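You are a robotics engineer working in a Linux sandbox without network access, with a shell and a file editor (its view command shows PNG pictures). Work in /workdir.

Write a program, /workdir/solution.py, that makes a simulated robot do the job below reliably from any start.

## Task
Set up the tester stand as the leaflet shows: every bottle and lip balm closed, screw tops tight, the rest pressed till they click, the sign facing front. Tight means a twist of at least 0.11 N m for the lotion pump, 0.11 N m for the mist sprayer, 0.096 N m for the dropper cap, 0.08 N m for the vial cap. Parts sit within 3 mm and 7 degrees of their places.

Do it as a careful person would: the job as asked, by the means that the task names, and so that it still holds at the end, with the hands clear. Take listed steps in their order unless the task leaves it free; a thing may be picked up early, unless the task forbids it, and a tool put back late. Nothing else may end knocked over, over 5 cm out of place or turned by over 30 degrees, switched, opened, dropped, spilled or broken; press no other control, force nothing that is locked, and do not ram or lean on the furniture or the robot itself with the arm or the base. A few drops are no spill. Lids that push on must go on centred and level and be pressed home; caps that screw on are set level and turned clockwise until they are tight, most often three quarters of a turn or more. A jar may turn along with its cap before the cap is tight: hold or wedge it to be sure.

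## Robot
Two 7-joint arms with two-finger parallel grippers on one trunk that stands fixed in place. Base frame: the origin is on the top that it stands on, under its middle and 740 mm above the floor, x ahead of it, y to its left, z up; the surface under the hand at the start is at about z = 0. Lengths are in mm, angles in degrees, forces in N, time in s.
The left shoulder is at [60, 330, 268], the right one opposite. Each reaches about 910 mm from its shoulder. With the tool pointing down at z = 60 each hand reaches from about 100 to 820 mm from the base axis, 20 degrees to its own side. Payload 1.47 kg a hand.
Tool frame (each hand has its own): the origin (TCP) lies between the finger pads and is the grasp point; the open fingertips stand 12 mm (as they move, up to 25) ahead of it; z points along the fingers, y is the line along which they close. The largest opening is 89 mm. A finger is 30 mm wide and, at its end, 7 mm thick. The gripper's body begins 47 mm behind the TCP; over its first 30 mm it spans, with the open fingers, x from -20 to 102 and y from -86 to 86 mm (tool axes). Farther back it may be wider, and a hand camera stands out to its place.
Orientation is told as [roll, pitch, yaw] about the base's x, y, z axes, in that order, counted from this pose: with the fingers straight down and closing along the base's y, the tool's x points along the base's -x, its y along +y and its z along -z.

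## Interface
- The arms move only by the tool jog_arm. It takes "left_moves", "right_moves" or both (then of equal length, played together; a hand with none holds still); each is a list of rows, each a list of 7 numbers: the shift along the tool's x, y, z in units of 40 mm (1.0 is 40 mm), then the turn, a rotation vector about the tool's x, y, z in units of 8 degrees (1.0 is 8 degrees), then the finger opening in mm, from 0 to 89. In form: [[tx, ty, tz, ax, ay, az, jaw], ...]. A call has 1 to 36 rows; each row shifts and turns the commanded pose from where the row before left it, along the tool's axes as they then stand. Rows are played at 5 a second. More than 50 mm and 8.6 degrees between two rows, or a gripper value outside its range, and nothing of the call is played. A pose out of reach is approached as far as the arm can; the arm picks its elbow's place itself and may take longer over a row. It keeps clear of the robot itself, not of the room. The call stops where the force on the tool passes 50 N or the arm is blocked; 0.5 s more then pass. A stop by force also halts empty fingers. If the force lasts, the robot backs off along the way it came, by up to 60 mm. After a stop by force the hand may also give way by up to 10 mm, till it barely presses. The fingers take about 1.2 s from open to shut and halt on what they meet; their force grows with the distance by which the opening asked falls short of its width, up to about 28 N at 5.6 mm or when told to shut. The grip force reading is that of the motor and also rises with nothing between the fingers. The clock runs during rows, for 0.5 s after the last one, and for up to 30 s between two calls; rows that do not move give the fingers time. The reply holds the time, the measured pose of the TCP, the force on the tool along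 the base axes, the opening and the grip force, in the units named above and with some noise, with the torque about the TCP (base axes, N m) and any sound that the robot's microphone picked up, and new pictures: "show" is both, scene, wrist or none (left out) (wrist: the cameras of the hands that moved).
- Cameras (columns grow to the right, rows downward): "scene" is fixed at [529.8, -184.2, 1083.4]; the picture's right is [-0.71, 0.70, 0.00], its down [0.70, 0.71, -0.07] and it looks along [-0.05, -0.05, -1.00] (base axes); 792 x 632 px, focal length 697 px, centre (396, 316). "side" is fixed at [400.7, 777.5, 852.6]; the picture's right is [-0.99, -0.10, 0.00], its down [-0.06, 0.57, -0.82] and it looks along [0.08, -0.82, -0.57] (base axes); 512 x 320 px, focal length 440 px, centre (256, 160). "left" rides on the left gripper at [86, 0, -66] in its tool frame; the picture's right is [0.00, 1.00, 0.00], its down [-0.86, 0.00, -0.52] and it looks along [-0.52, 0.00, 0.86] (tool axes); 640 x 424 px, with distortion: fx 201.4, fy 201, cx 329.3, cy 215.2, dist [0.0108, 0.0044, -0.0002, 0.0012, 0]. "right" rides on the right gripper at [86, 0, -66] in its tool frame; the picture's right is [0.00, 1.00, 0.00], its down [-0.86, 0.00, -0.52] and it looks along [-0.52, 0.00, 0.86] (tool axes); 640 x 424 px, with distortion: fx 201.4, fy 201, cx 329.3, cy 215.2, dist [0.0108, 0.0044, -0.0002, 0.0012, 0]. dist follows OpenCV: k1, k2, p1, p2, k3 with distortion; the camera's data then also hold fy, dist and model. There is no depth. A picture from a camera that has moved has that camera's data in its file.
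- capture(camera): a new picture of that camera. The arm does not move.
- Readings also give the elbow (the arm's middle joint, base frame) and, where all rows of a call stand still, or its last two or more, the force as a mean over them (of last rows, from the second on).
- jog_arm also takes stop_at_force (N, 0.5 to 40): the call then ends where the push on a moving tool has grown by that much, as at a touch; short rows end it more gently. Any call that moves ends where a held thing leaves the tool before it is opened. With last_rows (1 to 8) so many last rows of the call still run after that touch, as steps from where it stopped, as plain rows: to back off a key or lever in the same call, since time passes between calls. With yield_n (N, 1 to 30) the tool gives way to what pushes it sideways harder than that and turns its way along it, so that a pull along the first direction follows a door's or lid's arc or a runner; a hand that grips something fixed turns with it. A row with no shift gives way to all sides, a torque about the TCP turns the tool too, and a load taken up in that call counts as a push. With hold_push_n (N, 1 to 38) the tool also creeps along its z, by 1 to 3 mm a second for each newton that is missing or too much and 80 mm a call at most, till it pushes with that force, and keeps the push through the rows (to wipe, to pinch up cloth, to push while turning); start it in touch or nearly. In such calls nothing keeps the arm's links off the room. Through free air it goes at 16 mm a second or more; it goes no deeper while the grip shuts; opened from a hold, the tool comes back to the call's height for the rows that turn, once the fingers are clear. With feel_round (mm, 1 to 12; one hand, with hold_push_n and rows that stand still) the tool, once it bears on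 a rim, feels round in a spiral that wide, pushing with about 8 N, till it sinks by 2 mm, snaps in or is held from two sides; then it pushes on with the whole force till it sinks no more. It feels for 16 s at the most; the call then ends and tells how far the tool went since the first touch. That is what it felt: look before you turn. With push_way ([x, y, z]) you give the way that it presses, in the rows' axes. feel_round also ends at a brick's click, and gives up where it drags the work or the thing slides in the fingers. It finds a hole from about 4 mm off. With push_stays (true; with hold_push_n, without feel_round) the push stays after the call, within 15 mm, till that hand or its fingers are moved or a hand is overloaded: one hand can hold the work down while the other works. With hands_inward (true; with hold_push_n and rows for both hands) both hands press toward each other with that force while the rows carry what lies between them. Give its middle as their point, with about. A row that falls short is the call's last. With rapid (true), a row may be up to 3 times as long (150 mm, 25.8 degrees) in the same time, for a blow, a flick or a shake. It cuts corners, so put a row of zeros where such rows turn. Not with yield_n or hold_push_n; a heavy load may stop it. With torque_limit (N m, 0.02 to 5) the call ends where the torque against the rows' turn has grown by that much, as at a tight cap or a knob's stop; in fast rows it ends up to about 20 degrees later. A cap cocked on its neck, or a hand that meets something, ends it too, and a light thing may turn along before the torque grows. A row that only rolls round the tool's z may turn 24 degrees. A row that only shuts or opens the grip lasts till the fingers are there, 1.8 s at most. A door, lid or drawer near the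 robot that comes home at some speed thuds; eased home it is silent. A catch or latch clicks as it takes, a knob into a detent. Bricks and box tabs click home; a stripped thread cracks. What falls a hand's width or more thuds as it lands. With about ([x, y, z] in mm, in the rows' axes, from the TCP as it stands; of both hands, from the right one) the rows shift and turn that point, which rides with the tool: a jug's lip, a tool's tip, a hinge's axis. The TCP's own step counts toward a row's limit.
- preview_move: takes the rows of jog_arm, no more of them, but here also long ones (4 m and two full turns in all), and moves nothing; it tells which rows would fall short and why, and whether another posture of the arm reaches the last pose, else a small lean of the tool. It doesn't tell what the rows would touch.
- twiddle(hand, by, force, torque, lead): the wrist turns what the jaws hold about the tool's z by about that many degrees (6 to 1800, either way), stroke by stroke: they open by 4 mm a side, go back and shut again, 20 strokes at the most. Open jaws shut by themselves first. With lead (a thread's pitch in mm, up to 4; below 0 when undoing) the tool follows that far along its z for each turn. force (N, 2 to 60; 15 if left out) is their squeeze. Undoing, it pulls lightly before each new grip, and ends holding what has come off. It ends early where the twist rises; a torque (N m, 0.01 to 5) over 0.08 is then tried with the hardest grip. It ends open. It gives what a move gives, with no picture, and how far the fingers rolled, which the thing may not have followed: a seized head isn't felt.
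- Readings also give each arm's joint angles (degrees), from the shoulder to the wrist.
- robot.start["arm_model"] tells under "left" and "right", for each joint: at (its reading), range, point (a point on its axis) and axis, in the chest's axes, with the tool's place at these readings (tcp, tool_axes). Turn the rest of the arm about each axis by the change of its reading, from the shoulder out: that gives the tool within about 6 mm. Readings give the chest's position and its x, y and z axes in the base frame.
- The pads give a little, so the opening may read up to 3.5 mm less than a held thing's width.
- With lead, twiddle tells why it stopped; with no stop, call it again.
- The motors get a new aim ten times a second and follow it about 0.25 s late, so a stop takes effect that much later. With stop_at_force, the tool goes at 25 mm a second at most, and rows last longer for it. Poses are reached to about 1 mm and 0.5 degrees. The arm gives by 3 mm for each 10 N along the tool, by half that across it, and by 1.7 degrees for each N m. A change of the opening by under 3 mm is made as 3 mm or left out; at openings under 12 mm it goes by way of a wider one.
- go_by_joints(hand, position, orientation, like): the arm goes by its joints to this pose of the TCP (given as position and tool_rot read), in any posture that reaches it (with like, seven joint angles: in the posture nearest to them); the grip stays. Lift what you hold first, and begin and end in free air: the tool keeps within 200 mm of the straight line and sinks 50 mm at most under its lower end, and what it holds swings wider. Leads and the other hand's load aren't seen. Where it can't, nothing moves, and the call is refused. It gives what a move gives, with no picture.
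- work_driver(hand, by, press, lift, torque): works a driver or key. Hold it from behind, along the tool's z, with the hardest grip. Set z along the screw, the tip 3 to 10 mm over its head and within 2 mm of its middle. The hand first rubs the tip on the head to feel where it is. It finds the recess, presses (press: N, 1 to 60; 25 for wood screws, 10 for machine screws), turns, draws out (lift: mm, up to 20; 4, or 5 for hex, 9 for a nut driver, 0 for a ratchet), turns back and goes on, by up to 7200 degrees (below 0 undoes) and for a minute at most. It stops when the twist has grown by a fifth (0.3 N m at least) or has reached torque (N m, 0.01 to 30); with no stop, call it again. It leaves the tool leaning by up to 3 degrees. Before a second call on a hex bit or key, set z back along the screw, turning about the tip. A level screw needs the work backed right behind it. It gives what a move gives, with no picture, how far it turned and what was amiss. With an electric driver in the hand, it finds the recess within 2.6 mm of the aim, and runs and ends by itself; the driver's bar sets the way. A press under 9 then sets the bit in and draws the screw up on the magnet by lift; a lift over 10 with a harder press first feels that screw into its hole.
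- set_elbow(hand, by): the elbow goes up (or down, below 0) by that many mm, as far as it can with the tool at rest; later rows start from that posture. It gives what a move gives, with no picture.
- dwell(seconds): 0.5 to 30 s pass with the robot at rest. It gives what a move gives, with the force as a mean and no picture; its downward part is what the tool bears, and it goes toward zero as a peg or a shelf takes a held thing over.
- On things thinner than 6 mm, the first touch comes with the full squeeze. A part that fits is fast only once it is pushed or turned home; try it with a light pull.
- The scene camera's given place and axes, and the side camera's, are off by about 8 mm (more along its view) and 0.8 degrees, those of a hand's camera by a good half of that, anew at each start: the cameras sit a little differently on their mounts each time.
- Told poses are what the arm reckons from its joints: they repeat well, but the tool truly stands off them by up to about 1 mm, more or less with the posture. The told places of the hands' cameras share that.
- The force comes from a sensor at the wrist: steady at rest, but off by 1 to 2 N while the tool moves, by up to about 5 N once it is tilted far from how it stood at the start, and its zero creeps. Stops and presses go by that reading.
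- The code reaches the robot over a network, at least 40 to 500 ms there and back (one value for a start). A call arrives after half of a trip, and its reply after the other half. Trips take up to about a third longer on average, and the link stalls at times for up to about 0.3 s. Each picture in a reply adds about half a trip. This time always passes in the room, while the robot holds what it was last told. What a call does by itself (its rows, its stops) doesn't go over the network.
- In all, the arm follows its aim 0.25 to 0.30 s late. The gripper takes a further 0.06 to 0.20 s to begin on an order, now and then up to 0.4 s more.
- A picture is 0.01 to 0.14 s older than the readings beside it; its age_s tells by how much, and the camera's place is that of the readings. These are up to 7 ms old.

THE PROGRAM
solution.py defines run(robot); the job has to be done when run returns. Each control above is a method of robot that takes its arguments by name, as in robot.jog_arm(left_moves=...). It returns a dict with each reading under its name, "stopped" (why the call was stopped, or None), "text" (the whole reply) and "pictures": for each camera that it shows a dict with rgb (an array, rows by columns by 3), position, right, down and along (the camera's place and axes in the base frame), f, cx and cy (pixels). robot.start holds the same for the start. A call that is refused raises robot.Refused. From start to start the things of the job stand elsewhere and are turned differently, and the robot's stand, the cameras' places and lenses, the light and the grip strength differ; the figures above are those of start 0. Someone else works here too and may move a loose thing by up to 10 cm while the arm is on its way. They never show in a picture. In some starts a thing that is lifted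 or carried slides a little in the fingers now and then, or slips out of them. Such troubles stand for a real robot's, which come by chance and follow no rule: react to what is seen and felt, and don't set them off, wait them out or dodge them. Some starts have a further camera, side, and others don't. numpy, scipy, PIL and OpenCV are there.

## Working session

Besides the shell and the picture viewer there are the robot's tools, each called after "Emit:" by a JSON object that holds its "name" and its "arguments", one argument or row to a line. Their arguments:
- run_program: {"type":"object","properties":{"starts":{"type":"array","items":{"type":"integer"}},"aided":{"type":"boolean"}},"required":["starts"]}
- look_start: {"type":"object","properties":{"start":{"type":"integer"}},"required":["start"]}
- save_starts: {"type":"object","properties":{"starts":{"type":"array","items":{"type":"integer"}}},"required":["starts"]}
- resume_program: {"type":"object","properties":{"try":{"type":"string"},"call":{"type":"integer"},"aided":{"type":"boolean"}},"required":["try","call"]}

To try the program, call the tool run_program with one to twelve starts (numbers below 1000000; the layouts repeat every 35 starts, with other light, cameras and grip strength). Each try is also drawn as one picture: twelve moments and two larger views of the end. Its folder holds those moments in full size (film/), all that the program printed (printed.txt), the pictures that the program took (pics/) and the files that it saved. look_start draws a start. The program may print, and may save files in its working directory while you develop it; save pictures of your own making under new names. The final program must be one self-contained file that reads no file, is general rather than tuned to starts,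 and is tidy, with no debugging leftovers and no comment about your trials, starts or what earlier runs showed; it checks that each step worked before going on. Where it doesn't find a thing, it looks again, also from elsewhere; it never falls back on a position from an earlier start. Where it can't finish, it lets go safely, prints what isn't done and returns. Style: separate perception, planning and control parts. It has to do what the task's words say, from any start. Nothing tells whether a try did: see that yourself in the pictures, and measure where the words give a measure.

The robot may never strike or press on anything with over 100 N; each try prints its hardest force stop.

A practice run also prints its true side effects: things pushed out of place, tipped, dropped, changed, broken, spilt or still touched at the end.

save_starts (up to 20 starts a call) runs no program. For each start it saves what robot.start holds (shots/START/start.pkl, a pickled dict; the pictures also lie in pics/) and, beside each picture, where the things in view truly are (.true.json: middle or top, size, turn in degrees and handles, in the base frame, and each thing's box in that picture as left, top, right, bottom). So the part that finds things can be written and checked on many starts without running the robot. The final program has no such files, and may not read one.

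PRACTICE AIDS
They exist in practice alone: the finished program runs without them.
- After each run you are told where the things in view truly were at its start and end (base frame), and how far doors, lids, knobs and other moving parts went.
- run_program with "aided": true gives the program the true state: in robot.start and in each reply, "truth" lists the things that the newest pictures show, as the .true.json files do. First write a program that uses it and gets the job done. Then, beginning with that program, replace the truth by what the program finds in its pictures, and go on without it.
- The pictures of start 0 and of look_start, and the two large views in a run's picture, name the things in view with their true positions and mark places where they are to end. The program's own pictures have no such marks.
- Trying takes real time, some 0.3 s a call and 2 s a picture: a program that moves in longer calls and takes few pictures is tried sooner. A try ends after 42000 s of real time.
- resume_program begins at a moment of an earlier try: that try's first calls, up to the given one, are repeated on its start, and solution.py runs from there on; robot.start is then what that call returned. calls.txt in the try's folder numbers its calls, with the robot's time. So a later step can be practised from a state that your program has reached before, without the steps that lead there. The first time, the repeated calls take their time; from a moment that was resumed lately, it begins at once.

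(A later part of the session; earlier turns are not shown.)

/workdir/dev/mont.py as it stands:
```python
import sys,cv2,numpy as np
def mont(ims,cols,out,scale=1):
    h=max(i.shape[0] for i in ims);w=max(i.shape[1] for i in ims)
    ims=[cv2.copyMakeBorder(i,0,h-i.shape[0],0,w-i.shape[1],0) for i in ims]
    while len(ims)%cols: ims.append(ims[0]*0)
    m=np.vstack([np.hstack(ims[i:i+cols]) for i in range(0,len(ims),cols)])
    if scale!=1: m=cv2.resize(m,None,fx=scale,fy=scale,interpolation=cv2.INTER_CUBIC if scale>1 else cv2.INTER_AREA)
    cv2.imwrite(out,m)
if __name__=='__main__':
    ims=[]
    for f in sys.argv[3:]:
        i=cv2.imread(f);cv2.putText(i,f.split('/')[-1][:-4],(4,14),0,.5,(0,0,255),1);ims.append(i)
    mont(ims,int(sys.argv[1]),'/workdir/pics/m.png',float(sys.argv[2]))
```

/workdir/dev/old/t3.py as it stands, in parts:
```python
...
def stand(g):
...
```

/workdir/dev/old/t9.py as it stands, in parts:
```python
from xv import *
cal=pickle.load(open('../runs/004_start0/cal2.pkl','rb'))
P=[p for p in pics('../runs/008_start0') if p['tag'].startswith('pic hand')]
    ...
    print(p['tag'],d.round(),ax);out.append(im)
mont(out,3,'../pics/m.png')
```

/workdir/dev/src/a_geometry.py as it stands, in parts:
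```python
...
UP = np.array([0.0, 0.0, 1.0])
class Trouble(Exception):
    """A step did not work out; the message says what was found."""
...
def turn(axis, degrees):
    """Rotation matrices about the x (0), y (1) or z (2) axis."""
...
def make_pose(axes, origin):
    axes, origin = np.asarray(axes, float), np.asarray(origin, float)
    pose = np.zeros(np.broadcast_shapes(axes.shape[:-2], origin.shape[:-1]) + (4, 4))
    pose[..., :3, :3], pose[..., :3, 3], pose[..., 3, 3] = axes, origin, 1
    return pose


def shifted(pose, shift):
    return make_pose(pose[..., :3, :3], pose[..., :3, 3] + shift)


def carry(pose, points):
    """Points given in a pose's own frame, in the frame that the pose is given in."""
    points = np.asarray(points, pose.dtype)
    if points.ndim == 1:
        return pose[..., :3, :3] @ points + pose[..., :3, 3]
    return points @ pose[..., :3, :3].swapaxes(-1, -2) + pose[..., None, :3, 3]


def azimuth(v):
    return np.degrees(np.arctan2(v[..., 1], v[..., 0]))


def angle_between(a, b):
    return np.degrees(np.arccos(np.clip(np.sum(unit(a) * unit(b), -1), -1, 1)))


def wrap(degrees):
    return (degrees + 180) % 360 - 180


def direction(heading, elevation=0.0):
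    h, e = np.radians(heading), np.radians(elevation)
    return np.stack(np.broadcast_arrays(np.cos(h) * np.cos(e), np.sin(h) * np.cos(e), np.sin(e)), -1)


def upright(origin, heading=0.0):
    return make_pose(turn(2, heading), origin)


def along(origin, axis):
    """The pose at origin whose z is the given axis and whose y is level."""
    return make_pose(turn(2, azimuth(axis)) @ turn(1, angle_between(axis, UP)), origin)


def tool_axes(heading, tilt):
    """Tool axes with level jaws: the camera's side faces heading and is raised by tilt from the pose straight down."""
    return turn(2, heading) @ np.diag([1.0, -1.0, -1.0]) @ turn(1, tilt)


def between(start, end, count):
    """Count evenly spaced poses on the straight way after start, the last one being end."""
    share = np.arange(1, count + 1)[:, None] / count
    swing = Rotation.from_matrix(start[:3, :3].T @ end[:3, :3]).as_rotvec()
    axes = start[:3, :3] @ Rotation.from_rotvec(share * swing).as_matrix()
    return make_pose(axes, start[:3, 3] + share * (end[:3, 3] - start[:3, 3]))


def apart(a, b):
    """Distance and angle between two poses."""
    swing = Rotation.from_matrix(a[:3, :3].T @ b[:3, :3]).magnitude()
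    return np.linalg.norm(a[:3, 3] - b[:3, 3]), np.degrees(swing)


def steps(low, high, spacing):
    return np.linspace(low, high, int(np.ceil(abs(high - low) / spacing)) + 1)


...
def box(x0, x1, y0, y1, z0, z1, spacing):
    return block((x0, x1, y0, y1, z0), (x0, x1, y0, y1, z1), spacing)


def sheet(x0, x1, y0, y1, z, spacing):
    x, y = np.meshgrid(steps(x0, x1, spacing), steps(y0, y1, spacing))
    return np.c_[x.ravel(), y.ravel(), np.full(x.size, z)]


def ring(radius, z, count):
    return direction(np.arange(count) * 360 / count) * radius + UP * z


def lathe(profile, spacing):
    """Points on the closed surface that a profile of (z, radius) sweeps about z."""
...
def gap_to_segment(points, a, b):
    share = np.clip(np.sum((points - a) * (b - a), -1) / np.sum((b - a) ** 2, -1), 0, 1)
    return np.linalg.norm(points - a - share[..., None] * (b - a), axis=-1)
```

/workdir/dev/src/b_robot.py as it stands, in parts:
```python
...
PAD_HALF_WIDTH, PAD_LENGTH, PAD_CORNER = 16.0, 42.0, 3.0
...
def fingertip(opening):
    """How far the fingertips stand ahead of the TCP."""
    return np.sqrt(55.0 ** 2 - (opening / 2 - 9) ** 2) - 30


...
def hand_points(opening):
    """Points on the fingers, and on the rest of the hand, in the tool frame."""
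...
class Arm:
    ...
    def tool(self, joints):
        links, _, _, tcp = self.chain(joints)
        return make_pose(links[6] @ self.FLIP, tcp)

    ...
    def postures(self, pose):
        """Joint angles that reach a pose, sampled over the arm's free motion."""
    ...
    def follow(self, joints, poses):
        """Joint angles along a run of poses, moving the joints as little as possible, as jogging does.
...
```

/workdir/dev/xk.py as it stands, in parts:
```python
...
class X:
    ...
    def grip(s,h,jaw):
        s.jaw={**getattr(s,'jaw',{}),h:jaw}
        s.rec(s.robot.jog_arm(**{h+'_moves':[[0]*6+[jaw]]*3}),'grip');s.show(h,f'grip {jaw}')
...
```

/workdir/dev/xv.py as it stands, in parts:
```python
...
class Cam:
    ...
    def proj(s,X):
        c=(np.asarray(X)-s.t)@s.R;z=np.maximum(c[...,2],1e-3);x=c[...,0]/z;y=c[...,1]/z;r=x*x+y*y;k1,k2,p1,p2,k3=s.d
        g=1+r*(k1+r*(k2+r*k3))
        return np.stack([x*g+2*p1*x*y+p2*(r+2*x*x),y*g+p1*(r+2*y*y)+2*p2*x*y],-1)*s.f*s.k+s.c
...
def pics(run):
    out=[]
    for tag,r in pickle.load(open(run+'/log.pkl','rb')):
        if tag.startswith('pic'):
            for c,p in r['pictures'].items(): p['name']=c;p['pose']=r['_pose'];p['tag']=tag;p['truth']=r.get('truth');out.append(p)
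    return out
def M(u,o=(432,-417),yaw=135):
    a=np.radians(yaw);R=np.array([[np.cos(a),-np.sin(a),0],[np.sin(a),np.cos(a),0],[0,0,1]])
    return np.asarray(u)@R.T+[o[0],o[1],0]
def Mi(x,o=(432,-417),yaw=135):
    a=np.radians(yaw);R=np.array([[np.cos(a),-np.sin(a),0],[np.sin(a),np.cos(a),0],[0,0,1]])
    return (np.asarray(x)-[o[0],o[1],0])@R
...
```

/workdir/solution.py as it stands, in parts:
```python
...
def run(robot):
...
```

```bash
cd /workdir/dev; cat > src/c_things.py <<'E'
from b_robot import *
# ======================================================================================================================
# MODELS: the things. The stand's frame has its origin on the bench under the stand's middle, x along the rows of holes
# from the lotion's end, and y towards the back.
# ======================================================================================================================

MAT, MAT_TOP = (-360.0, 360.0, -180.0, 140.0), 8.0
STAND_HALF_LENGTH, STAND_HALF_DEPTH, STAND_STEP, LOW_TOP, HIGH_TOP = 130.0, 75.2, -15.2, 30.0, 50.0
BACK_ROW, FRONT_ROW, SLOT_ROW = 16.4, -43.6, 60.5
SLOT_HALF_LENGTH, SLOT_HALF_WIDTH = 86.0, 3.7
POSTS = [(173, 87, 9, 102), (252, 90, 9, 86), (318, 90, 9, 66), (295, 21.5, 9, 20),          # x, y, radius, top
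         (-185.5, -55.5, 13, 17), (-245.5, -55.5, 13, 17), (-186, 11.4, 13, 17), (-246, 11.4, 13, 17),
         (-306, 11.4, 13, 17)]
WALL = 530.0                                     # y of the pin board behind the bench
LEAFLET_WIDTH, LEAFLET_HEIGHT, LEAFLET_SLOPE = 420.0, 297.0, 60.0


@dataclass(frozen=True, eq=False)
class Kind:
    """A part. Its own frame has the origin at its foot and z along its axis."""

    name: str
    profile: tuple                               # (z, radius) from foot to top
    band: tuple                                  # the z range that the fingers close on
    reach: float                                 # the lowest z that the fingers may reach while it is set in place
    home: tuple                                  # where its foot belongs, in the stand's frame
    on: str = ""                                 # the part that it closes
    length: float = 0.0                          # only for the flat sign: its extent along x

    @cached_property
    def height(self):
        return self.profile[-1][0]

    @cached_property
    def width(self):
        return 2 * float(np.interp(np.mean(self.band), *np.transpose(self.profile)))

    @lru_cache(maxsize=None)
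    def skin(self, spacing):
        if self.length:
            return box(-self.length / 2, self.length / 2, -self.width / 2, self.width / 2, 0, self.height, spacing)
        return lathe(self.profile, spacing)


COLOURS = ("pink", "yellow", "green", "purple")
KINDS = {kind.name: kind for kind in [
    Kind("lotion bottle", ((0, 20), (68, 20), (77, 11), (90, 11)), (45, 68), 25, (-92, BACK_ROW, 34)),
    Kind("mist bottle", ((0, 17), (60, 17), (67, 10), (80, 10)), (38, 60), 25, (-24, BACK_ROW, 34)),
    Kind("serum bottle", ((0, 14), (45, 14), (52, 9), (64, 9)), (24, 45), 20, (40, BACK_ROW, 34)),
    Kind("scent vial", ((0, 10.5), (50, 10.5), (53, 8), (64, 8)), (28, 50), 20, (98, BACK_ROW, 34)),
    Kind("lotion pump", ((0, 2), (55, 2), (55, 4.5), (70, 4.5), (70, 13.5), (85, 13.5), (85, 10.5), (94, 10.5),
                         (94, 7.5), (107, 7.5)), (70, 85), 69, (-92, BACK_ROW, 41), "lotion bottle"),
    Kind("mist sprayer", ((0, 2), (48, 2), (48, 4), (62, 4), (62, 12), (76, 12), (76, 9), (85, 9), (85, 6.5),
                          (97, 6.5)), (62, 76), 61, (-24, BACK_ROW, 40), "mist bottle"),
    Kind("dropper cap", ((0, 2), (6, 3.5), (48, 3.5), (48, 11.5), (62, 11.5), (62, 7), (84, 6)), (48, 62), 47,
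         (40, BACK_ROW, 38), "serum bottle"),
    Kind("roller insert", ((0, 5), (9, 5), (9, 7.5), (16, 7.5), (21, 3)), (9, 16), 5, (98, BACK_ROW, 89), "scent vial"),
    Kind("wide cover", ((0, 12.5), (27, 12.5)), (2, 27), 2, (-92, BACK_ROW, 126), "lotion pump"),
    Kind("slim cover", ((0, 11), (27, 11)), (2, 27), 2, (-24, BACK_ROW, 116), "mist sprayer"),
    Kind("vial cap", ((0, 10.5), (29, 10.5)), (2, 29), 2, (98, BACK_ROW, 87), "scent vial"),
    *[Kind(f"{colour} tube", ((0, 8.5), (44, 8.5), (44, 7), (60, 7)), (24, 44), 20, (-90 + 60 * i, FRONT_ROW, 16))
      for i, colour in enumerate(COLOURS)],
    *[Kind(f"{colour} cap", ((0, 8.5), (20, 8.5)), (2, 20), 2, (-90 + 60 * i, FRONT_ROW, 60), f"{colour} tube")
      for i, colour in enumerate(COLOURS)],
    Kind("sign", ((0, 2), (110, 2)), (85, 110), 60, (0, SLOT_ROW, 34), length=170),
]}


@dataclass
class World:
    """What is known: the poses of the stand, the leaflet (the middle of its lower edge) and the parts."""

    stand: np.ndarray
    leaflet: np.ndarray = None
    parts: dict = field(default_factory=dict)

    def home(self, name):
        return self.stand @ upright(KINDS[name].home)

    def ground(self, points):
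        """Height of the mat or the bench under points."""
        local = carry(np.linalg.inv(self.stand), points)
        x, y = local[..., 0], local[..., 1]
        return self.stand[2, 3] + MAT_TOP * ((x > MAT[0]) & (x < MAT[1]) & (y > MAT[2]) & (y < MAT[3]))
E
cat > src/e_planning.py <<'E'
from c_things import *
# ======================================================================================================================
# PLANNING: free space
# ======================================================================================================================


class Room:
    """Height maps of all that a hand or an arm must stay clear of, grown by several margins."""

    CELL, CORNER, SHAPE = 2.0, np.array([-420.0, -1080.0]), (760, 1080)
    MARGINS = (1.5, 3.0, 5.0, 8.0, 12.0)
    FINGER_COST = np.array([np.inf, 9.0, 4.0, 1.0, 0.3, 0.0])        # by the number of margins that are kept
    BODY_COST = np.array([np.inf, np.inf, 12.0, 4.0, 1.0, 0.0])
    COARSE, ARM_MARGINS = 4, (62.0, 76.0, 95.0)
    ARM_COST = np.array([np.inf, 6.0, 1.5, 0.0])
    NOTHING = -200.0

    def __init__(self, world, parts, others):
        """parts: (name, pose) of the things to keep clear of; others: balls of the arm that stands still."""
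        self.world, self.others = world, others
        heights = self.furniture(world).copy()
        for name, pose in parts:
            self.paint(heights, carry(pose, KINDS[name].skin(1.6)))
        self.maps = [self.grown(heights, margin, self.CELL).ravel() for margin in self.MARGINS]
        self.coarse = cv2.dilate(heights, np.ones((self.COARSE,) * 2), anchor=(0, 0))[::self.COARSE, ::self.COARSE]
        self.coarse = np.maximum(self.coarse, MAT_TOP)
        self.arm_maps = [self.grown(self.coarse, margin, self.CELL * self.COARSE).ravel() for margin in self.ARM_MARGINS]

    _furniture = {}

    @classmethod
    def furniture(cls, world):
        key = (world.stand.tobytes(), world.leaflet.tobytes())
        if key not in cls._furniture:
            cells = cls.CORNER + cls.CELL * (np.indices(cls.SHAPE, np.float32).transpose(1, 2, 0) + 0.5)
            heights = np.full(cls.SHAPE, cls.NOTHING, np.float32)
            heights[(cells - world.stand[:2, 3]) @ world.stand[:2, 1] > WALL] = 2000
            for centre, radius, top in (((0, 0), 95, 2000), ((60, -330), 66, 330), ((60, 330), 66, 330)):
                heights[np.linalg.norm(cells - centre, axis=2) < radius] = top
            ends = (-STAND_HALF_LENGTH, STAND_HALF_LENGTH)
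            cls.paint(heights, carry(world.stand, sheet(*ends, -STAND_HALF_DEPTH, STAND_STEP, LOW_TOP, 1.4)))
            cls.paint(heights, carry(world.stand, sheet(*ends, STAND_STEP, STAND_HALF_DEPTH, HIGH_TOP, 1.4)))
            for x, y, radius, top in POSTS:
                cls.paint(heights, carry(world.stand, lathe([(top, radius)], 1.4) + [x, y, 0]))
            board = sheet(-LEAFLET_WIDTH / 2 - 5, LEAFLET_WIDTH / 2 + 5, -5, LEAFLET_HEIGHT + 60, 8, 1.4)
            board = board @ turn(0, LEAFLET_SLOPE).T
            board[:, 2] = np.minimum(board[:, 2], LEAFLET_HEIGHT * np.sin(np.radians(LEAFLET_SLOPE)) + 10)
            cls.paint(heights, carry(world.leaflet, board))
            cls._furniture = {key: heights}
        return cls._furniture[key]

    @classmethod
    def cells(cls, points, coarse=1):
        rows, columns = cls.SHAPE[0] // coarse, cls.SHAPE[1] // coarse
        i = ((points[..., 0] - np.float32(cls.CORNER[0])) / (cls.CELL * coarse)).astype(np.int32).clip(0, rows - 1)
        j = ((points[..., 1] - np.float32(cls.CORNER[1])) / (cls.CELL * coarse)).astype(np.int32).clip(0, columns - 1)
        return i * columns + j

    @classmethod
    def paint(cls, heights, points):
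        np.maximum.at(heights.ravel(), cls.cells(points), points[:, 2].astype(np.float32))

    @staticmethod
    def grown(heights, margin, cell):
        layers = []
        for across, above in ((1.0, 0.55), (0.75, 1.0)):
            radius = across * margin / cell
            grid = np.arange(-int(radius + 0.3), int(radius + 0.3) + 1)
            disc = (np.hypot(*np.meshgrid(grid, grid)) <= radius + 0.3).astype(np.uint8)
            layers.append(cv2.dilate(heights, disc) + np.float32(above * margin))
        return np.maximum(*layers)

    def kept(self, points, maps, coarse=1):
        """For each set of points, how many of the margins all of them keep."""
        cells, heights = self.cells(points, coarse), points[..., 2]
        count, doubtful = np.full(len(points), len(maps)), np.arange(len(points))
        for layer in maps[::-1]:
            doubtful = doubtful[(heights[doubtful] < layer[cells[doubtful]]).any(1)]
            count[doubtful] -= 1
        return count

    def top_near(self, point):
        """The height of the highest thing within a hand's width of a point."""
        return self.arm_maps[0][self.cells(point, self.COARSE)] - self.ARM_MARGINS[0]

    def hand_cost(self, poses, opening):
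        """How tight the hand stands at each of these poses; infinite where it would touch."""
        fingers, body = hand_points(opening)
        poses = poses.astype(np.float32)
        cost = self.FINGER_COST[self.kept(carry(poses, fingers), self.maps)]
        free = np.flatnonzero(np.isfinite(cost))
        points = carry(poses[free], body)
        cost[free] += self.BODY_COST[self.kept(points, self.maps)]
        cost[free[points[..., 2].min(1, initial=np.inf) < self.world.stand[2, 3] + MAT_TOP + 7]] = np.inf
        return cost

    def arm_cost(self, arm, joints):
        """How awkward each posture is; infinite where the arm would touch the room, itself or the other arm."""
        balls, slack = arm.balls(joints), arm.slack(joints)
        cost = self.ARM_COST[self.kept(balls[:, :8], self.arm_maps, self.COARSE)]
        cost += np.clip(15 - slack, 0, None) * 0.25 + np.clip(50 - joints[:, 3], 0, None) * 0.15
        cost += np.clip(balls[:, 6, 2] - balls[:, 1, 2], 0, None) * 0.01
        hand = balls[:, 8:]
        own = np.minimum(gap_to_segment(hand, balls[:, 2:3], balls[:, 5:6]).min(1) + 15,
                         gap_to_segment(balls[:, 6:], arm.shoulder, balls[:, 1:2]).min(1))
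        other = np.linalg.norm(balls[:, :, None] - self.others, axis=3).min((1, 2))
        cost[(slack < 4) | (joints[:, 3] < 32) | (joints[:, 3] > 170) | (own < 135) | (other < 165)] = np.inf
        return cost

    def passable(self, arm, joints, opening, load):
        """Whether arm, hand and load (points in the tool frame) are well clear in all these postures."""
        if not np.isfinite(self.arm_cost(arm, joints)).all():
            return False
        points = carry(arm.tool(joints).astype(np.float32), np.vstack([*hand_points(opening), load]))
        floor = np.maximum(self.maps[-1][self.cells(points)], self.world.stand[2, 3] + MAT_TOP + 12)
        return bool((points[..., 2] > floor).all())


# ======================================================================================================================
# PLANNING: ways through free air
# ======================================================================================================================

NO_LOAD = np.zeros((0, 3))


def swing_samples(start, end):
    return np.linspace(start, end, int(np.abs(end - start).max() / 2.0) + 2)


def legs(arm, start, end):
    """Splits a swing of the joints so that the tool stays near the straight line in each leg."""
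    path = arm.tool(swing_samples(start, end))[:, :3, 3]
    strays = gap_to_segment(path, path[0], path[-1] + 1e-3).max()
    sinks = min(path[0, 2], path[-1, 2]) - path[:, 2].min()
    if strays < 150 and sinks < 30:
        return [end]
    middle = (start + end) / 2
    return legs(arm, start, middle) + legs(arm, middle, end)


def route(arm, room, start, end, opening, load=NO_LOAD):
    """Postures to swing through, from start to end, or None where no way is found."""
    def free(a, b):
        samples = swing_samples(a, b)[1:]
        return room.passable(arm, samples[::-5], opening, load) and room.passable(arm, samples, opening, load)

    def walk(stations):
        return [q for a, b in zip(stations, stations[1:]) for q in legs(arm, a, b)]

    if free(start, end):
        return walk([start, end])
    rng = np.random.default_rng(0)
    from_start, to_end = [], []
    for spread in np.linspace(8, 60, 300):
        via = start + rng.uniform(0, 1) * (end - start) + rng.normal(0, spread, 7)
        if not room.passable(arm, via[None], opening, load):
            continue
        first, last = free(start, via), free(via, end)
        if first and last:
            return walk([start, via, end])
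        pairs = [(via, b) for b in to_end[-4:]] if first else [(a, via) for a in from_start[-4:]] if last else []
        for a, b in pairs:
            if free(a, b):
                return walk([start, a, b, end])
        (from_start if first else to_end if last else []).append(via)
    return None


@dataclass
class Stroke:
    """A working pose, and the pose straight above from which the hand comes down to it."""

    low: np.ndarray
    high: np.ndarray
    joints: np.ndarray                           # the posture at the high pose
    opening: float
    cost: float


def travel_cost(joints, start):
    change = np.abs(joints - start)
    return 0.012 * change[..., :4].max(-1) + 0.006 * change[..., 4:].max(-1)


def stroke_to(arm, room, low, opening, start, load=NO_LOAD, turn_by=0.0):
    """The best way down to a pose, or None. With turn_by, the tool must also be able to turn that far there."""
    joints = arm.postures(low)
    cost = room.arm_cost(arm, joints) + travel_cost(joints, start) if len(joints) else np.zeros(0)
    best = np.argsort(cost)[:14]
    joints = joints[best[np.isfinite(cost[best])]]
    if not len(joints):
        return None
    points = carry(low, np.vstack([hand_points(opening)[0], load]))
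    rise = max(room.top_near(low[:3, 3]) + 22 - points[:, 2].min(), 50)
    high = shifted(low, UP * rise)
    track, kept = arm.follow(joints, between(low, high, int(rise / 30) + 1))
    tried = np.concatenate([joints[:, None], track], 1)
    if turn_by:
        turned = low @ upright([0, 0, 0], turn_by)
        more, also = arm.follow(joints, between(low, turned, int(abs(turn_by) / 10) + 1))
        tried, kept = np.concatenate([tried, more], 1), kept & also
    cost = room.arm_cost(arm, tried.reshape(-1, 7)).reshape(len(joints), -1).max(1) + travel_cost(track[:, -1], start)
    cost[~kept] = np.inf
    best = cost.argmin()
    return Stroke(low, high, track[best, -1], opening, cost[best]) if np.isfinite(cost[best]) else None


# ======================================================================================================================
# PLANNING: grips
# ======================================================================================================================

TILT_RANGE = (-60.0, 100.0)
GAPS = ((9.0, 0.0), (6.0, 0.5), (4.0, 2.0))      # room between each open finger and the part, and its cost


@dataclass
class Transfer:
    """How one hand takes a part and sets it down."""

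    hold: np.ndarray                             # the part's pose in the tool frame
    pick: Stroke
    place: Stroke
    cost: float


def holding(lean, foot):
    """A part's pose in the tool frame; lean is the tool's tilt while the part is upright."""
    return make_pose(tool_axes(0.0, lean).swapaxes(-1, -2), foot)


@lru_cache(maxsize=None)
def grip_table(kind):
    """All grips on a part's band: lean, the foot's place in the tool frame, and a cost for a short or skewed hold."""
    lean, across, behind = (a.ravel() for a in np.meshgrid(np.arange(-175.0, 181, 5), np.arange(-15.0, 16, 1.5),
                                                           np.arange(-3.0, 30, 1.5)))
    tip, axis = fingertip(kind.width), holding(lean, np.zeros(3))[:, :3, 2]
    foot = np.c_[across, 0 * across, tip - behind] - axis * np.mean(kind.band)
    levels = steps(*kind.band, 1.0)
    line = foot[:, None] + axis[:, None] * levels[:, None]
    inside = np.minimum(PAD_HALF_WIDTH - np.abs(line[..., 0]), np.minimum(tip - line[..., 2],
                                                                          line[..., 2] - tip + PAD_LENGTH))
    contact = np.clip(inside / 4, 0, 1).sum(1) / min(len(levels), 18)
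    cost = 12 * np.clip(1 - contact, 0, 1) ** 1.5 + 0.04 * np.abs(across) + 0.02 * np.abs(behind - 12)
    good = contact > 0.3
    return lean[good], foot[good], cost[good]


def ways_to_face(kind, pose):
    """The headings from which level jaws can close on a part, each with how far the part leans that way."""
    slant = angle_between(pose[:3, 2], UP)
    if kind.length:
        return azimuth(pose[:3, 0]) + np.array([0.0, 180.0]), np.zeros(2)
    if slant < 8 or slant > 172:
        return np.arange(0.0, 360, 10), np.full(36, 180.0 * (slant > 90))
    return azimuth(pose[:3, 2]) + np.array([0.0, 180.0]), np.array([slant, -slant])


def tool_at(kind, pose, lean, foot, heading, slant):
    """The tool pose that holds a part, which is at pose, with the given grip."""
    axes = tool_axes(heading, lean - slant)
    middle = np.mean(kind.band)
    in_tool = foot + holding(lean, foot)[..., :3, 2] * middle
    return make_pose(axes, carry(pose, UP * middle) - (axes @ in_tool[..., None])[..., 0])


def pad_bottom(poses, opening):
    """The height of the finger pads' lowest point."""
    x, z = PAD_HALF_WIDTH - PAD_CORNER, fingertip(opening) - PAD_CORNER
    corners = [(x, 0, z), (-x, 0, z), (x, 0, z - 36), (-x, 0, z - 36)]
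    return carry(poses, corners)[..., 2].min(-1) - PAD_CORNER


def usable_grips(kind, stations):
    """The few best grips for each lean that keep the fingers above the given heights at each (pose, height)."""
    lean, foot, cost = grip_table(kind)
    for pose, lowest in stations:
        fits = np.full(len(lean), np.inf)
        for slant in set(ways_to_face(kind, pose)[1]):
            tilt = wrap(lean - slant)
            spare = pad_bottom(tool_at(kind, pose, lean, foot, 0.0, slant), kind.width) - lowest
            able = (tilt >= TILT_RANGE[0]) & (tilt <= TILT_RANGE[1]) & (spare >= 0)
            fits = np.where(able, np.minimum(fits, 0.015 * np.abs(tilt - 10) + 0.5 * np.clip(2 - spare, 0, 2)), fits)
        lean, foot, cost = (a[np.isfinite(fits)] for a in (lean, foot, cost + fits))
    chosen = []
    for value in np.unique(lean):
        left = np.flatnonzero(lean == value)
        for _ in range(3):
            if len(left):
                chosen.append(left[cost[left].argmin()])
                left = left[np.linalg.norm(foot[left] - foot[chosen[-1]], axis=1) > 5]
    return [(lean[i], foot[i], cost[i]) for i in sorted(chosen, key=lambda i: cost[i])]


def hand_options(room, kind, pose, lean, foot):
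    """(cost, tool pose, opening) for each free way to have this grip on a part at pose, the best first."""
    heading, slant = ways_to_face(kind, pose)
    tilt = wrap(lean - slant)
    able = (tilt >= TILT_RANGE[0]) & (tilt <= TILT_RANGE[1])
    poses = tool_at(kind, pose, lean, foot, heading[able], slant[able])
    openings = [round(kind.width + 2 * gap) for gap, _ in GAPS]
    cost = np.array([room.hand_cost(poses, opening) + extra for opening, (_, extra) in zip(openings, GAPS)])
    options = [(cost[g, i], poses[i], openings[g]) for i, g in enumerate(cost.argmin(0)) if np.isfinite(cost[g, i])]
    return sorted(options, key=lambda option: option[0])


def best_stroke(arm, room, options, start, limit=np.inf, **more):
    """The cheapest stroke to one of the options, if it costs less than limit."""
    best = None
    for cost, pose, opening in options:
        if cost >= limit - 0.3:
            break
        stroke = stroke_to(arm, room, pose, opening, start, **more)
        if stroke and stroke.cost + cost < limit:
            best = replace(stroke, cost=stroke.cost + cost)
            limit = best.cost
    return best


def plan_transfer(arm, room, kind, start, source, target, lowest):
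    """The best way to take a part from source to target, where the fingers may come down to the height lowest."""
    floor = room.world.ground(carry(source, UP * np.mean(kind.band)) + ring(20, 0, 8)).max() + 1.2
    best = None
    for lean, foot, cost in usable_grips(kind, [(source, floor), (target, lowest)]):
        limit = (best.cost - 0.5 if best else np.inf) - cost
        if limit < 1:
            break
        picks = hand_options(room, kind, source, lean, foot)
        places = hand_options(room, kind, target, lean, foot) if picks and picks[0][0] < limit else []
        pick = places and best_stroke(arm, room, picks, start, limit - places[0][0])
        if pick:
            hold = np.linalg.inv(pick.low) @ source
            place = best_stroke(arm, room, places, pick.joints, limit - pick.cost, load=carry(hold, kind.skin(8)))
            if place:
                best = Transfer(hold, pick, place, cost + pick.cost + place.cost)
    return best
E
cat > t1.py <<'E'
import sys,time,json,glob,pickle; sys.path.insert(0,'/workdir/dev/src')
from e_planning import *
np.set_printoptions(precision=1,suppress=True,linewidth=200)
d=json.load(open('/workdir/shots/0/pics/000_scene.true.json'));print(str(d)[:900])
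E
python t1.py
```

```text
{'time_s': 0.0, 'things': [{'name': 'lotion bottle', 'centre': [591.0, -527.0, 53.0], 'size': [40.0, 40.0, 90.0], 'yaw': 135.0, 'tilt': 0, 'foot_top_z': [8.0, 98.0], 'box': [195, 220, 233, 254]}, {'name': 'mist bottle', 'centre': [640.0, -576.0, 48.0], 'size': [34.0, 34.0, 80.0], 'yaw': 135.0, 'tilt': 0, 'foot_top_z': [8.0, 88.0], 'box': [151, 223, 186, 252]}, {'name': 'serum bottle', 'centre': [683.0, -618.0, 40.0], 'size': [28.0, 28.0, 64.0], 'yaw': 135.0, 'tilt': 0, 'foot_top_z': [8.0, 72.0], 'box': [115, 227, 146, 251]}, {'name': 'scent vial', 'centre': [615.0, -215.0, 40.0], 'size': [21.0, 21.0, 64.0], 'yaw': 170.0, 'tilt': 0, 'foot_top_z': [8.0, 72.0], 'box': [340, 387, 357, 402]}, {'name': 'lip balm tube', 'centre': [682.0, -350.0, 38.0], 'size': [17.0, 17.0, 60.0], 'yaw': 8.0, 'tilt': 0, 'foot_top_z': [8.0, 68.0], 'box': [245, 356, 263, 368]}, {'name': 'lip balm tube', 'centre': 
```

```bash
cd /workdir/dev; cat > src/f_control.py <<'E'
from e_planning import *
# ======================================================================================================================
# CONTROL: one hand
# ======================================================================================================================


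class Hand:
    """Commands for one arm and its gripper, and their latest readings."""

    ROW_SHIFT, ROW_TURN, MOST_ROWS = 40.0, 8.0, 36

    def __init__(self, robot, side):
        self.robot, self.side, self.arm = robot, side, Arm(side)
        self.reading = robot.start
        self.jaw = min(self.width, WIDEST)

    def read(self, name):
        return np.array(self.reading[f"{self.side}_{name}"], float)

    @property
    def pose(self):
        axes = Rotation.from_euler("xyz", self.read("tool_rot"), degrees=True).as_matrix() @ tool_axes(180.0, 0.0)
        return make_pose(axes, self.read("position"))

    @property
    def position(self):
        return self.read("position")

    @property
    def joints(self):
        return self.read("joint angles")

    @property
    def width(self):
        return float(self.read("grip_width"))

    @property
    def stopped(self):
        return self.reading["stopped"]

    def play(self, poses, jaw=None, rest=0, **options):
        """Jogs through the poses, one row each, and then rests for some rows."""
        self.jaw = self.jaw if jaw is None else float(np.clip(jaw, 0, WIDEST))
        rows, last = [], self.pose
        for pose in poses:
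            step = np.linalg.inv(last) @ pose
            swing = Rotation.from_matrix(step[:3, :3]).as_rotvec(degrees=True)
            rows.append([*(step[:3, 3] / self.ROW_SHIFT).tolist(), *(swing / self.ROW_TURN).tolist(), self.jaw])
            last = pose
        rows += [[0.0] * 6 + [self.jaw]] * rest
        self.reading = self.robot.jog_arm(**{f"{self.side}_moves": rows}, **options)
        return self.reading

    def move(self, pose, jaw=None, pace=40.0, rest=0, **options):
        """Goes straight to a pose, at most pace mm a row."""
        distance, angle = apart(self.pose, pose)
        count = min(int(max(distance / pace, angle / self.ROW_TURN)) + 1, self.MOST_ROWS - rest)
        return self.play(between(self.pose, pose, count), jaw, rest, **options)

    def set_jaw(self, opening):
        return self.play([], opening, rest=1)

    def swing(self, postures):
        for joints in postures:
            pose = self.arm.tool(joints)
            angles = Rotation.from_matrix(pose[:3, :3] @ tool_axes(180.0, 0.0).T).as_euler("xyz", degrees=True)
            self.reading = self.robot.go_by_joints(hand=self.side, position=pose[:3, 3].tolist(),
                                                   orientation=angles.tolist(), like=joints.tolist())

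    def picture(self):
        return self.robot.capture(camera=self.side)["pictures"][self.side]
E
cat > harness.py <<'E'
"""Development only: logs every robot call and keeps the pictures."""
import sys,time,pickle,re,os,json,numpy as np
sys.path.insert(0,'/workdir/dev/src')
np.set_printoptions(precision=1,suppress=True,linewidth=220)
def f(v,n=1): return '['+','.join(f'{x:.{n}f}' for x in v)+']'
class Logged:
    def __init__(s,robot,quiet=True):
        s._r=robot;s.start=robot.start;s.Refused=robot.Refused;s.n=0;s.t0=time.time();s.last=robot.start
        s.out=open('out.txt','w',buffering=1);s.pk=open('pics.pkl','wb');s.real=sys.stdout
        if quiet: sys.stdout=s.out
        pickle.dump(('start',{k:v for k,v in robot.start.items() if k!='pictures'}),s.pk)
        for c,p in robot.start.get('pictures',{}).items(): s.keep(c,p)
    def keep(s,c,p):
        pickle.dump(('pic',s.n,c,{k:v for k,v in p.items() if k!='rgb'},{k:v for k,v in s.last.items() if k.startswith(('left_','right_','truth'))}),s.pk);s.pk.flush()
    def __getattr__(s,name):
        fn=getattr(s._r,name)
        def call(**kw):
            s.n+=1
            try: r=fn(**kw)
            except s._r.Refused as e:
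                print(f'#{s.n} {name} REFUSED',e,file=s.out);raise
            if 'left_position' in r: s.last=r
            for c,p in (r.get('pictures') or {}).items(): s.keep(c,p)
            if name=='capture': print(f'#{s.n} pic {kw["camera"]}',file=s.out);return r
            if name=='preview_move': return r
            hs=[kw['hand']] if 'hand' in kw else [h for h in('left','right') if h+'_moves' in kw] or ['right']
            o={k:v for k,v in kw.items() if k not in('hand','left_moves','right_moves','position','orientation','like')}
            for h in hs:
                ex=[l for l in r['text'].split('\n') if l.strip() and not l.startswith(('t:','left_','right_','chest')) and 'joints allow a turn' not in l]
                ex=' | '.join(ex);ex=ex.replace('the force on the tool changed by as much as was asked','touch');ex=re.sub(r"; the commanded pose[^|]*","",ex);ex=re.sub(r"stopped in row (\d+) \(\w+ hand\):",r"STOP\1",ex)
                rows=kw.get(h+'_moves');dq=f" dq{np.abs(np.array(kw['like'])-r[h+'_joint angles']).max():.0f}" if 'like' in kw else ''
                print(f"#{s.n} {r['t']:.0f}s {h[0].upper()} {'jog%d'%len(rows) if rows else name[:7]}{dq} {o or ''} p{f(r[h+'_position'])} r{f(r[h+'_tool_rot'],0)} F{f(r[h+'_contact_force'])} M{f(r[h+'_moment'],3)} w{r[h+'_grip_width']} g{r[h+'_grip_force']:.0f} {ex}",file=s.out)
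            return r
        return call
def load(run):
    """pictures of a run: list of dicts with rgb, n, name, reading"""
    import cv2,glob
    d=glob.glob(f'/workdir/runs/{run}*')[0] if not run.startswith('/') else run
    out=[];fh=open(d+'/pics.pkl','rb');files=sorted(glob.glob(d+'/pics/*.png'),key=lambda x:int(x.split('/')[-1].split('_')[0]))
    by={}
    for x in files: by.setdefault(x.split('_')[-1][:-4],[]).append(x)
    while True:
        try: e=pickle.load(fh)
        except EOFError: break
        if e[0]=='pic':
            _,n,c,p,r=e;p.update(n=n,name=c,reading=r,file=by[c].pop(0));p['rgb']=cv2.imread(p['file'])[:,:,::-1].copy();out.append(p)
    return out
E
cat > old/t10.py <<'E'
import sys; sys.path.insert(0,'/workdir/dev')
from xv import *
cal=pickle.load(open('../runs/004_start0/cal2.pkl','rb'))
P=pics('../runs/004_start0')
C=[Cam(p,cal[0] if p['name']=='right' else cal[1]) for p in P if p['name'] in('left','right')]
O=(515.55,-332.75)
# orthographic mosaics at z=18
s=2.;u,v=np.meshgrid(np.arange(130,450,1/s),np.arange(230,-190,-1/s))
X=M(np.stack([u,v,0*u+20],-1),O)
sc=[(np.linalg.norm(c.t-M([300,20,150],O)),i) for i,c in enumerate(C)]
out=[]
for _,i in sorted(sc)[:2]:
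    uv=C[i].proj(X).astype(np.float32);im=cv2.remap(C[i].rgb[:,:,::-1],uv[...,0],uv[...,1],cv2.INTER_CUBIC);print(i,Mi(C[i].t,O))
    for g in range(140,450,20): cv2.putText(im,str(g),(int((g-130)*s)-10,12),0,.35,(0,0,255))
    for g in range(-180,230,20): cv2.putText(im,str(g),(0,int((230-g)*s)+3),0,.35,(0,0,255))
    out.append(im)
mont(out,2,'../pics/m.png')
import json
for t in json.load(open('/workdir/shots/0/pics/000_scene.true.json'))['things']: print(t['name'],Mi(t['centre'],O).round(1),t['size'],t['tilt'],t['foot_top_z'])
E
python old/t10.py
```

```text
13 [296.19  34.08 137.3 ]
15 [306.53 -52.05 117.28]
lotion bottle [-190.7   84.    53. ] [40.0, 40.0, 90.0] 0 [8.0, 98.0]
mist bottle [-260.   84.   48.] [34.0, 34.0, 80.0] 0 [8.0, 88.0]
serum bottle [-320.1   83.3   40. ] [28.0, 28.0, 64.0] 0 [8.0, 72.0]
scent vial [  12.9 -153.6   40. ] [21.0, 21.0, 64.0] 0 [8.0, 72.0]
lip balm tube [-129.9 -105.5   38. ] [17.0, 17.0, 60.0] 0 [8.0, 68.0]
lip balm tube [-308.1  -27.7   38. ] [17.0, 17.0, 60.0] 0 [8.0, 68.0]
lip balm tube [-334.2   21.1   38. ] [17.0, 17.0, 60.0] 0 [8.0, 68.0]
lip balm tube [ -26.7 -131.    38. ] [17.0, 17.0, 60.0] 0 [8.0, 68.0]
header sign [ -0.5 118.7  63. ] [170.0, 4.0, 110.0] 0 [8.0, 118.0]
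lotion pump [271.7 -48.9  22. ] [27.0, 27.0, 107.0] 90 [8.0, 35.0]
wide clear cover [183.4 -70.9  22. ] [25.0, 25.0, 27.0] 0 [8.0, 35.0]
mist sprayer [251.9  89.7  60. ] [24.0, 24.0, 97.0] 0 [11.0, 108.0]
slim clear cover [379.2 129.3  11. ] [22.0, 22.0, 27.0] 90 [0.0, 22.0]
dropper cap [167.8  66.3  20. ] [23.0, 23.0, 84.0] 90 [8.0, 31.0]
roller insert [391.2 -56.7   8. ] [15.0, 15.0, 21.0] 90 [0.0, 15.0]
vial cap [324.1 -74.4  19. ] [21.0, 21.0, 29.0] 90 [8.0, 29.0]
```

View /workdir/pics/m.png

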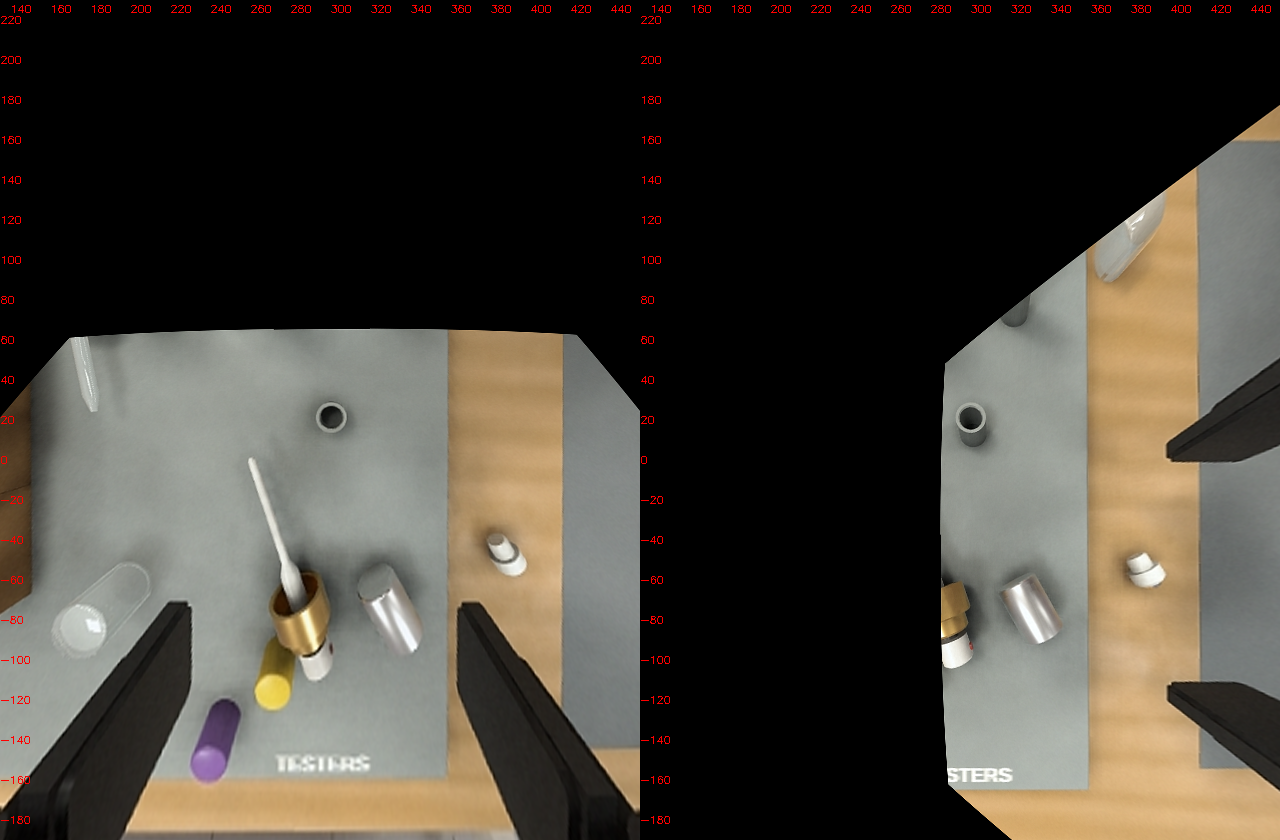

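```bash
cd /workdir/dev; cat > exp.py <<'E'
"""Development only: hand-set world of start 0 and simple skills for physics experiments."""
from harness import *
from f_control import *
ST=upright([515.55,-332.75,0],135)
def S(*u): return carry(ST,np.array(u,float))
def lying(mid,az,name):
    a=direction(az+135);return along(S(*mid)-a*KINDS[name].height/2,a)
def world0():
    w=World(ST,ST@upright([30,231,0],-2.5))
    for n,u in {'lotion bottle':(-190.7,84,8),'mist bottle':(-260,84,8),'serum bottle':(-320.1,83.3,8),'scent vial':(12.9,-153.6,8),'pink tube':(-129.9,-105.5,8),'yellow tube':(-308.1,-27.7,8),'green tube':(-334.2,21.1,8),'purple tube':(-26.7,-131,8),'wide cover':(183.4,-70.9,8),'mist sprayer':(251.9,89.7,11),'yellow cap':(266.2,-110.4,8),'purple cap':(235.7,-145.8,8),'green cap':(185,125,8),'pink cap':(335,172,0)}.items(): w.parts[n]=upright(S(*u))
    w.parts['sign']=ST@upright([0,119.5,8])
    w.parts['lotion pump']=lying((271.7,-48.9,21.5),-72,'lotion pump')
    w.parts['vial cap']=lying((324.1,-74.4,18.5),-65,'vial cap')
    w.parts['roller insert']=lying((391.2,-56.7,7.5),-62,'roller insert')
    w.parts['dropper cap']=lying((167.8,66.3,19.5),100,'dropper cap')
    w.parts['slim cover']=lying((379.2,129.3,11),45,'slim cover')
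    return w
class Exp:
    def __init__(s,robot,world=None):
        s.robot=Logged(robot);s.R=Hand(s.robot,'right');s.L=Hand(s.robot,'left');s.w=world or world0()
    def room(s,h,without=(),extra=()):
        o=s.L if h is s.R else s.R
        return Room(s.w,[(n,p) for n,p in s.w.parts.items() if n not in without]+list(extra),o.arm.balls(o.joints))
    def go(s,h,q,load=NO_LOAD,without=()):
        way=route(h.arm,s.room(h,without),h.joints,q,round(h.jaw),load)
        if way is None: raise Trouble('no route')
        h.swing(way)
    def goto(s,h,pose,load=NO_LOAD,without=()):
        room=s.room(h,without);Q=h.arm.postures(pose);c=room.arm_cost(h.arm,Q)+travel_cost(Q,h.joints)
        assert np.isfinite(c.min()),'no posture'
        s.go(h,Q[c.argmin()],load,without)
    def plan(s,n,target=None,lowest=None,h=None):
        h=h or s.R;k=KINDS[n];target=s.w.home(n) if target is None else target
        t=time.process_time()
        p=plan_transfer(h.arm,s.room(h,extra=[(n,target)]),k,h.joints,s.w.parts[n],target,target[2,3]+k.reach if lowest is None else lowest)
        if p is None: raise Trouble('no plan '+n)
        d=lambda st:(round(azimuth(st.low[:3,0])-135),round(np.degrees(np.arcsin(st.low[2,0]))),st.opening,round(st.cost,1),st.joints.round())
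        print('PLAN',n,f'{time.process_time()-t:.2f}s cost {p.cost:.1f} hold',p.hold[:3,3],d(p.pick),d(p.place));return p
    def pick(s,n,p,h=None,look=True):
        h=h or s.R
        s.go(h,p.pick.joints)
        if look: h.picture()
        if abs(h.jaw-p.pick.opening)>3: h.set_jaw(p.pick.opening)
        h.move(shifted(p.pick.low,UP*25),p.pick.opening,pace=30)
        if look: h.picture()
        h.move(p.pick.low,stop_at_force=6)
        h.set_jaw(0);h.move(p.pick.high)
    def over(s,n,p,gap,h=None):
        h=h or s.R
        s.go(h,p.place.joints,carry(p.hold,KINDS[n].skin(8)),[n]);h.move(shifted(p.place.low,UP*gap),pace=30);h.picture()
    def leave(s,n,p,h=None):
        h=h or s.R
        s.w.parts[n]=h.pose@p.hold;print('SET',n,carry(np.linalg.inv(ST),s.w.parts[n][:3,3]))
        h.set_jaw(p.place.opening);h.move(p.place.high)
    def seat(s,n,gap=22,more=4):
        p=s.plan(n);s.pick(n,p,look=False);s.over(n,p,gap);s.R.move(shifted(p.place.low,-UP*more),stop_at_force=5);s.leave(n,p)
E
cat > t1.py <<'E'
from exp import *
class Fake:
    Refused=Exception
    start=pickle.load(open('/workdir/shots/0/start.pkl','rb'))
import harness
x=Exp(Fake());sys.stdout=sys.__stdout__
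x.L.reading=dict(x.L.reading);x.L.reading['left_joint angles']=[0,-20,0,110,0,90,0]
for n in KINDS:
    try:
        p=x.plan(n)
        t=time.time();a=route(x.R.arm,x.room(x.R),x.R.joints,p.pick.joints,45);b=route(x.R.arm,x.room(x.R,[n]),p.pick.joints,p.place.joints,round(KINDS[n].width),carry(p.hold,KINDS[n].skin(8)))
        print('    routes',a and len(a),b and len(b),f'{time.time()-t:.2f}')
        x.R.reading=dict(x.R.reading);x.R.reading['right_joint angles']=p.place.joints
    except Trouble as e: print(e)
    x.w.parts[n]=x.w.home(n)
E
python t1.py
```

```text
PLAN lotion bottle 2.62s cost 3.4 hold [-9.8 -0.  67.5] (-285, 10, 58, np.float64(2.0), array([-54.,  38.,  49.,  90., -36.,  75., 153.])) (-265, 10, 58, np.float64(1.3), array([-44.,  19.,  45., 100., -22.,  74., 137.]))
    routes 1 1 0.07
PLAN mist bottle 0.90s cost 3.0 hold [-8.5  0.  60.7] (-245, 10, 52, np.float64(1.4), array([-38.,  39.,  26.,  81., -29.,  66., 105.])) (-245, 10, 52, np.float64(1.5), array([-55.,   6.,  57., 118., -16.,  64., 120.]))
    routes 1 1 0.05
PLAN serum bottle 3.57s cost 3.8 hold [-6.   0.  49.7] (-235, 10, 46, np.float64(1.8), array([-39.,  53.,  32.,  63., -37.,  71.,  94.])) (-235, 10, 46, np.float64(2.0), array([ 17.,  -4., -10., 131., -12.,  57., 114.]))
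    routes 1 2 0.05
PLAN scent vial 0.65s cost 2.6 hold [-2.3  0.  54.4] (-225, 10, 39, np.float64(1.3), array([-28.,  42.,  57.,  96., -46.,  71., 133.])) (-225, 10, 39, np.float64(1.1), array([-91.,  33., 113., 136., -42.,  70., 136.]))
    routes 2 1 0.06
no plan lotion pump
PLAN mist sprayer 3.89s cost 5.6 hold [-35.6   0.   83.8] (-225, 20, 42, np.float64(1.5), array([-97.,  41., 140., 155., -36.,  80., 158.])) (-215, 20, 42, np.float64(1.7), array([-90.,  22., 104., 118., -43.,  75., 109.]))
    routes 1 2 0.14
no plan dropper cap
PLAN roller insert 0.14s cost 7.1 hold [-23.    0.   20.5] (-62, 0, 33, np.float64(2.2), array([-84.,  -1., 140., 144.,   2.,  35., -18.])) (-245, 90, 33, np.float64(2.6), array([-116.,  -53.,  144.,   93.,  -28.,  112.,  137.]))
    routes 1 2 0.07
PLAN wide cover 1.52s cost 2.6 hold [-2.5  0.  31.7] (-135, 10, 43, np.float64(1.6), array([-101.,    3.,  127.,  147.,  -15.,   26.,   39.])) (-135, 10, 43, np.float64(0.9), array([-90.,  31.,  90., 118., -37.,  56.,  17.]))
    routes 2 1 0.09
PLAN slim cover 0.16s cost 12.8 hold [-20.5   0.   23.5] (45, 0, 40, np.float64(2.6), array([ -10.,  -22.,   59.,  155., -150.,  -40.,   24.])) (-245, 90, 40, np.float64(2.8), array([ 29.,  49.,  -5.,  83., -54., 119., 141.]))
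    routes 2 3 0.16
PLAN vial cap 0.50s cost 6.4 hold [-19.9   0.   23.3] (-65, -5, 39, np.float64(2.6), array([  8.,   4.,  38., 138.,  -6.,  44., -19.])) (-225, 85, 39, np.float64(2.1), array([ 69.,  37., -29., 113., -41.,  98., 145.]))
    routes 2 3 0.11
PLAN pink tube 1.66s cost 4.2 hold [-23.    0.   45.4] (-225, 30, 35, np.float64(1.7), array([ 43.,  51., -51.,  84.,   9.,  61.,  91.])) (-275, 30, 35, np.float64(1.6), array([ 37.,  55., -62.,  65.,  22., 101., 122.]))
    routes 2 1 0.07
PLAN yellow tube 1.01s cost 3.5 hold [-26.4   0.   43.5] (-225, 40, 35, np.float64(0.7), array([ 21.,  69., -54.,  58.,  10.,  62.,  81.])) (-275, 40, 35, np.float64(1.5), array([ 42.,  54., -57.,  67.,  13., 106., 129.]))
    routes 1 1 0.05
PLAN green tube 0.84s cost 3.8 hold [-10.3   0.   48.8] (-225, 15, 35, np.float64(1.4), array([ -6.,  60., -23.,  49.,   6.,  69.,  71.])) (-265, 15, 35, np.float64(2.1), array([ 45.,  15., -37., 111.,  -1.,  68., 138.]))
    routes 1 1 0.06
PLAN purple tube 0.27s cost 2.7 hold [-5.9  0.  49.5] (-225, 10, 35, np.float64(0.9), array([ 52.,  39., -51.,  98.,  23.,  58.,  85.])) (-265, 10, 35, np.float64(1.7), array([ 78.,   9., -65., 123.,   3.,  62., 141.]))
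    routes 1 1 0.06
PLAN pink cap 2.39s cost 6.6 hold [-12.4   0.   28.3] (45, 10, 35, np.float64(1.7), array([121., -33., -64., 160., 151., -44.,  85.])) (-295, 10, 35, np.float64(3.2), array([ 50.,  56., -84.,  86.,  48.,  94., 126.]))
    routes 3 3 0.31
PLAN yellow cap 1.48s cost 5.0 hold [ 0.   0.  28.5] (-255, 0, 35, np.float64(1.9), array([ 97.,  13., -59., 135.,  17.,  40., 145.])) (-275, 0, 35, np.float64(1.6), array([ 57.,  18., -62., 111.,  18.,  61., 128.]))
    routes 1 1 0.06
PLAN green cap 0.48s cost 5.6 hold [-6.  -0.  28.5] (-275, 0, 35, np.float64(2.3), array([ 81., -23., -58., 143., 155., -52.,   1.])) (-45, 0, 35, np.float64(1.6), array([ 56.,   9., -50., 125.,   9.,  50., -90.]))
    routes 1 1 0.06
PLAN purple cap 0.31s cost 3.8 hold [ 0.  -0.  28.5] (25, 0, 35, np.float64(0.8), array([  69.,   16.,  -35.,  126.,   13.,   42., -135.])) (35, 0, 35, np.float64(1.6), array([  31.,   -3.,  -18.,  131.,   -1.,   52., -157.]))
    routes 1 1 0.06
PLAN sign 0.17s cost 3.1 hold [-19.9  -0.  113.1] (0, 10, 22, np.float64(1.5), array([  43.,  -12.,  -57.,  132.,   -5.,   63., -145.])) (0, 10, 22, np.float64(1.3), array([  62.,  -15.,  -65.,  113.,   -7.,   81., -135.]))
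    routes 1 1 0.05
```

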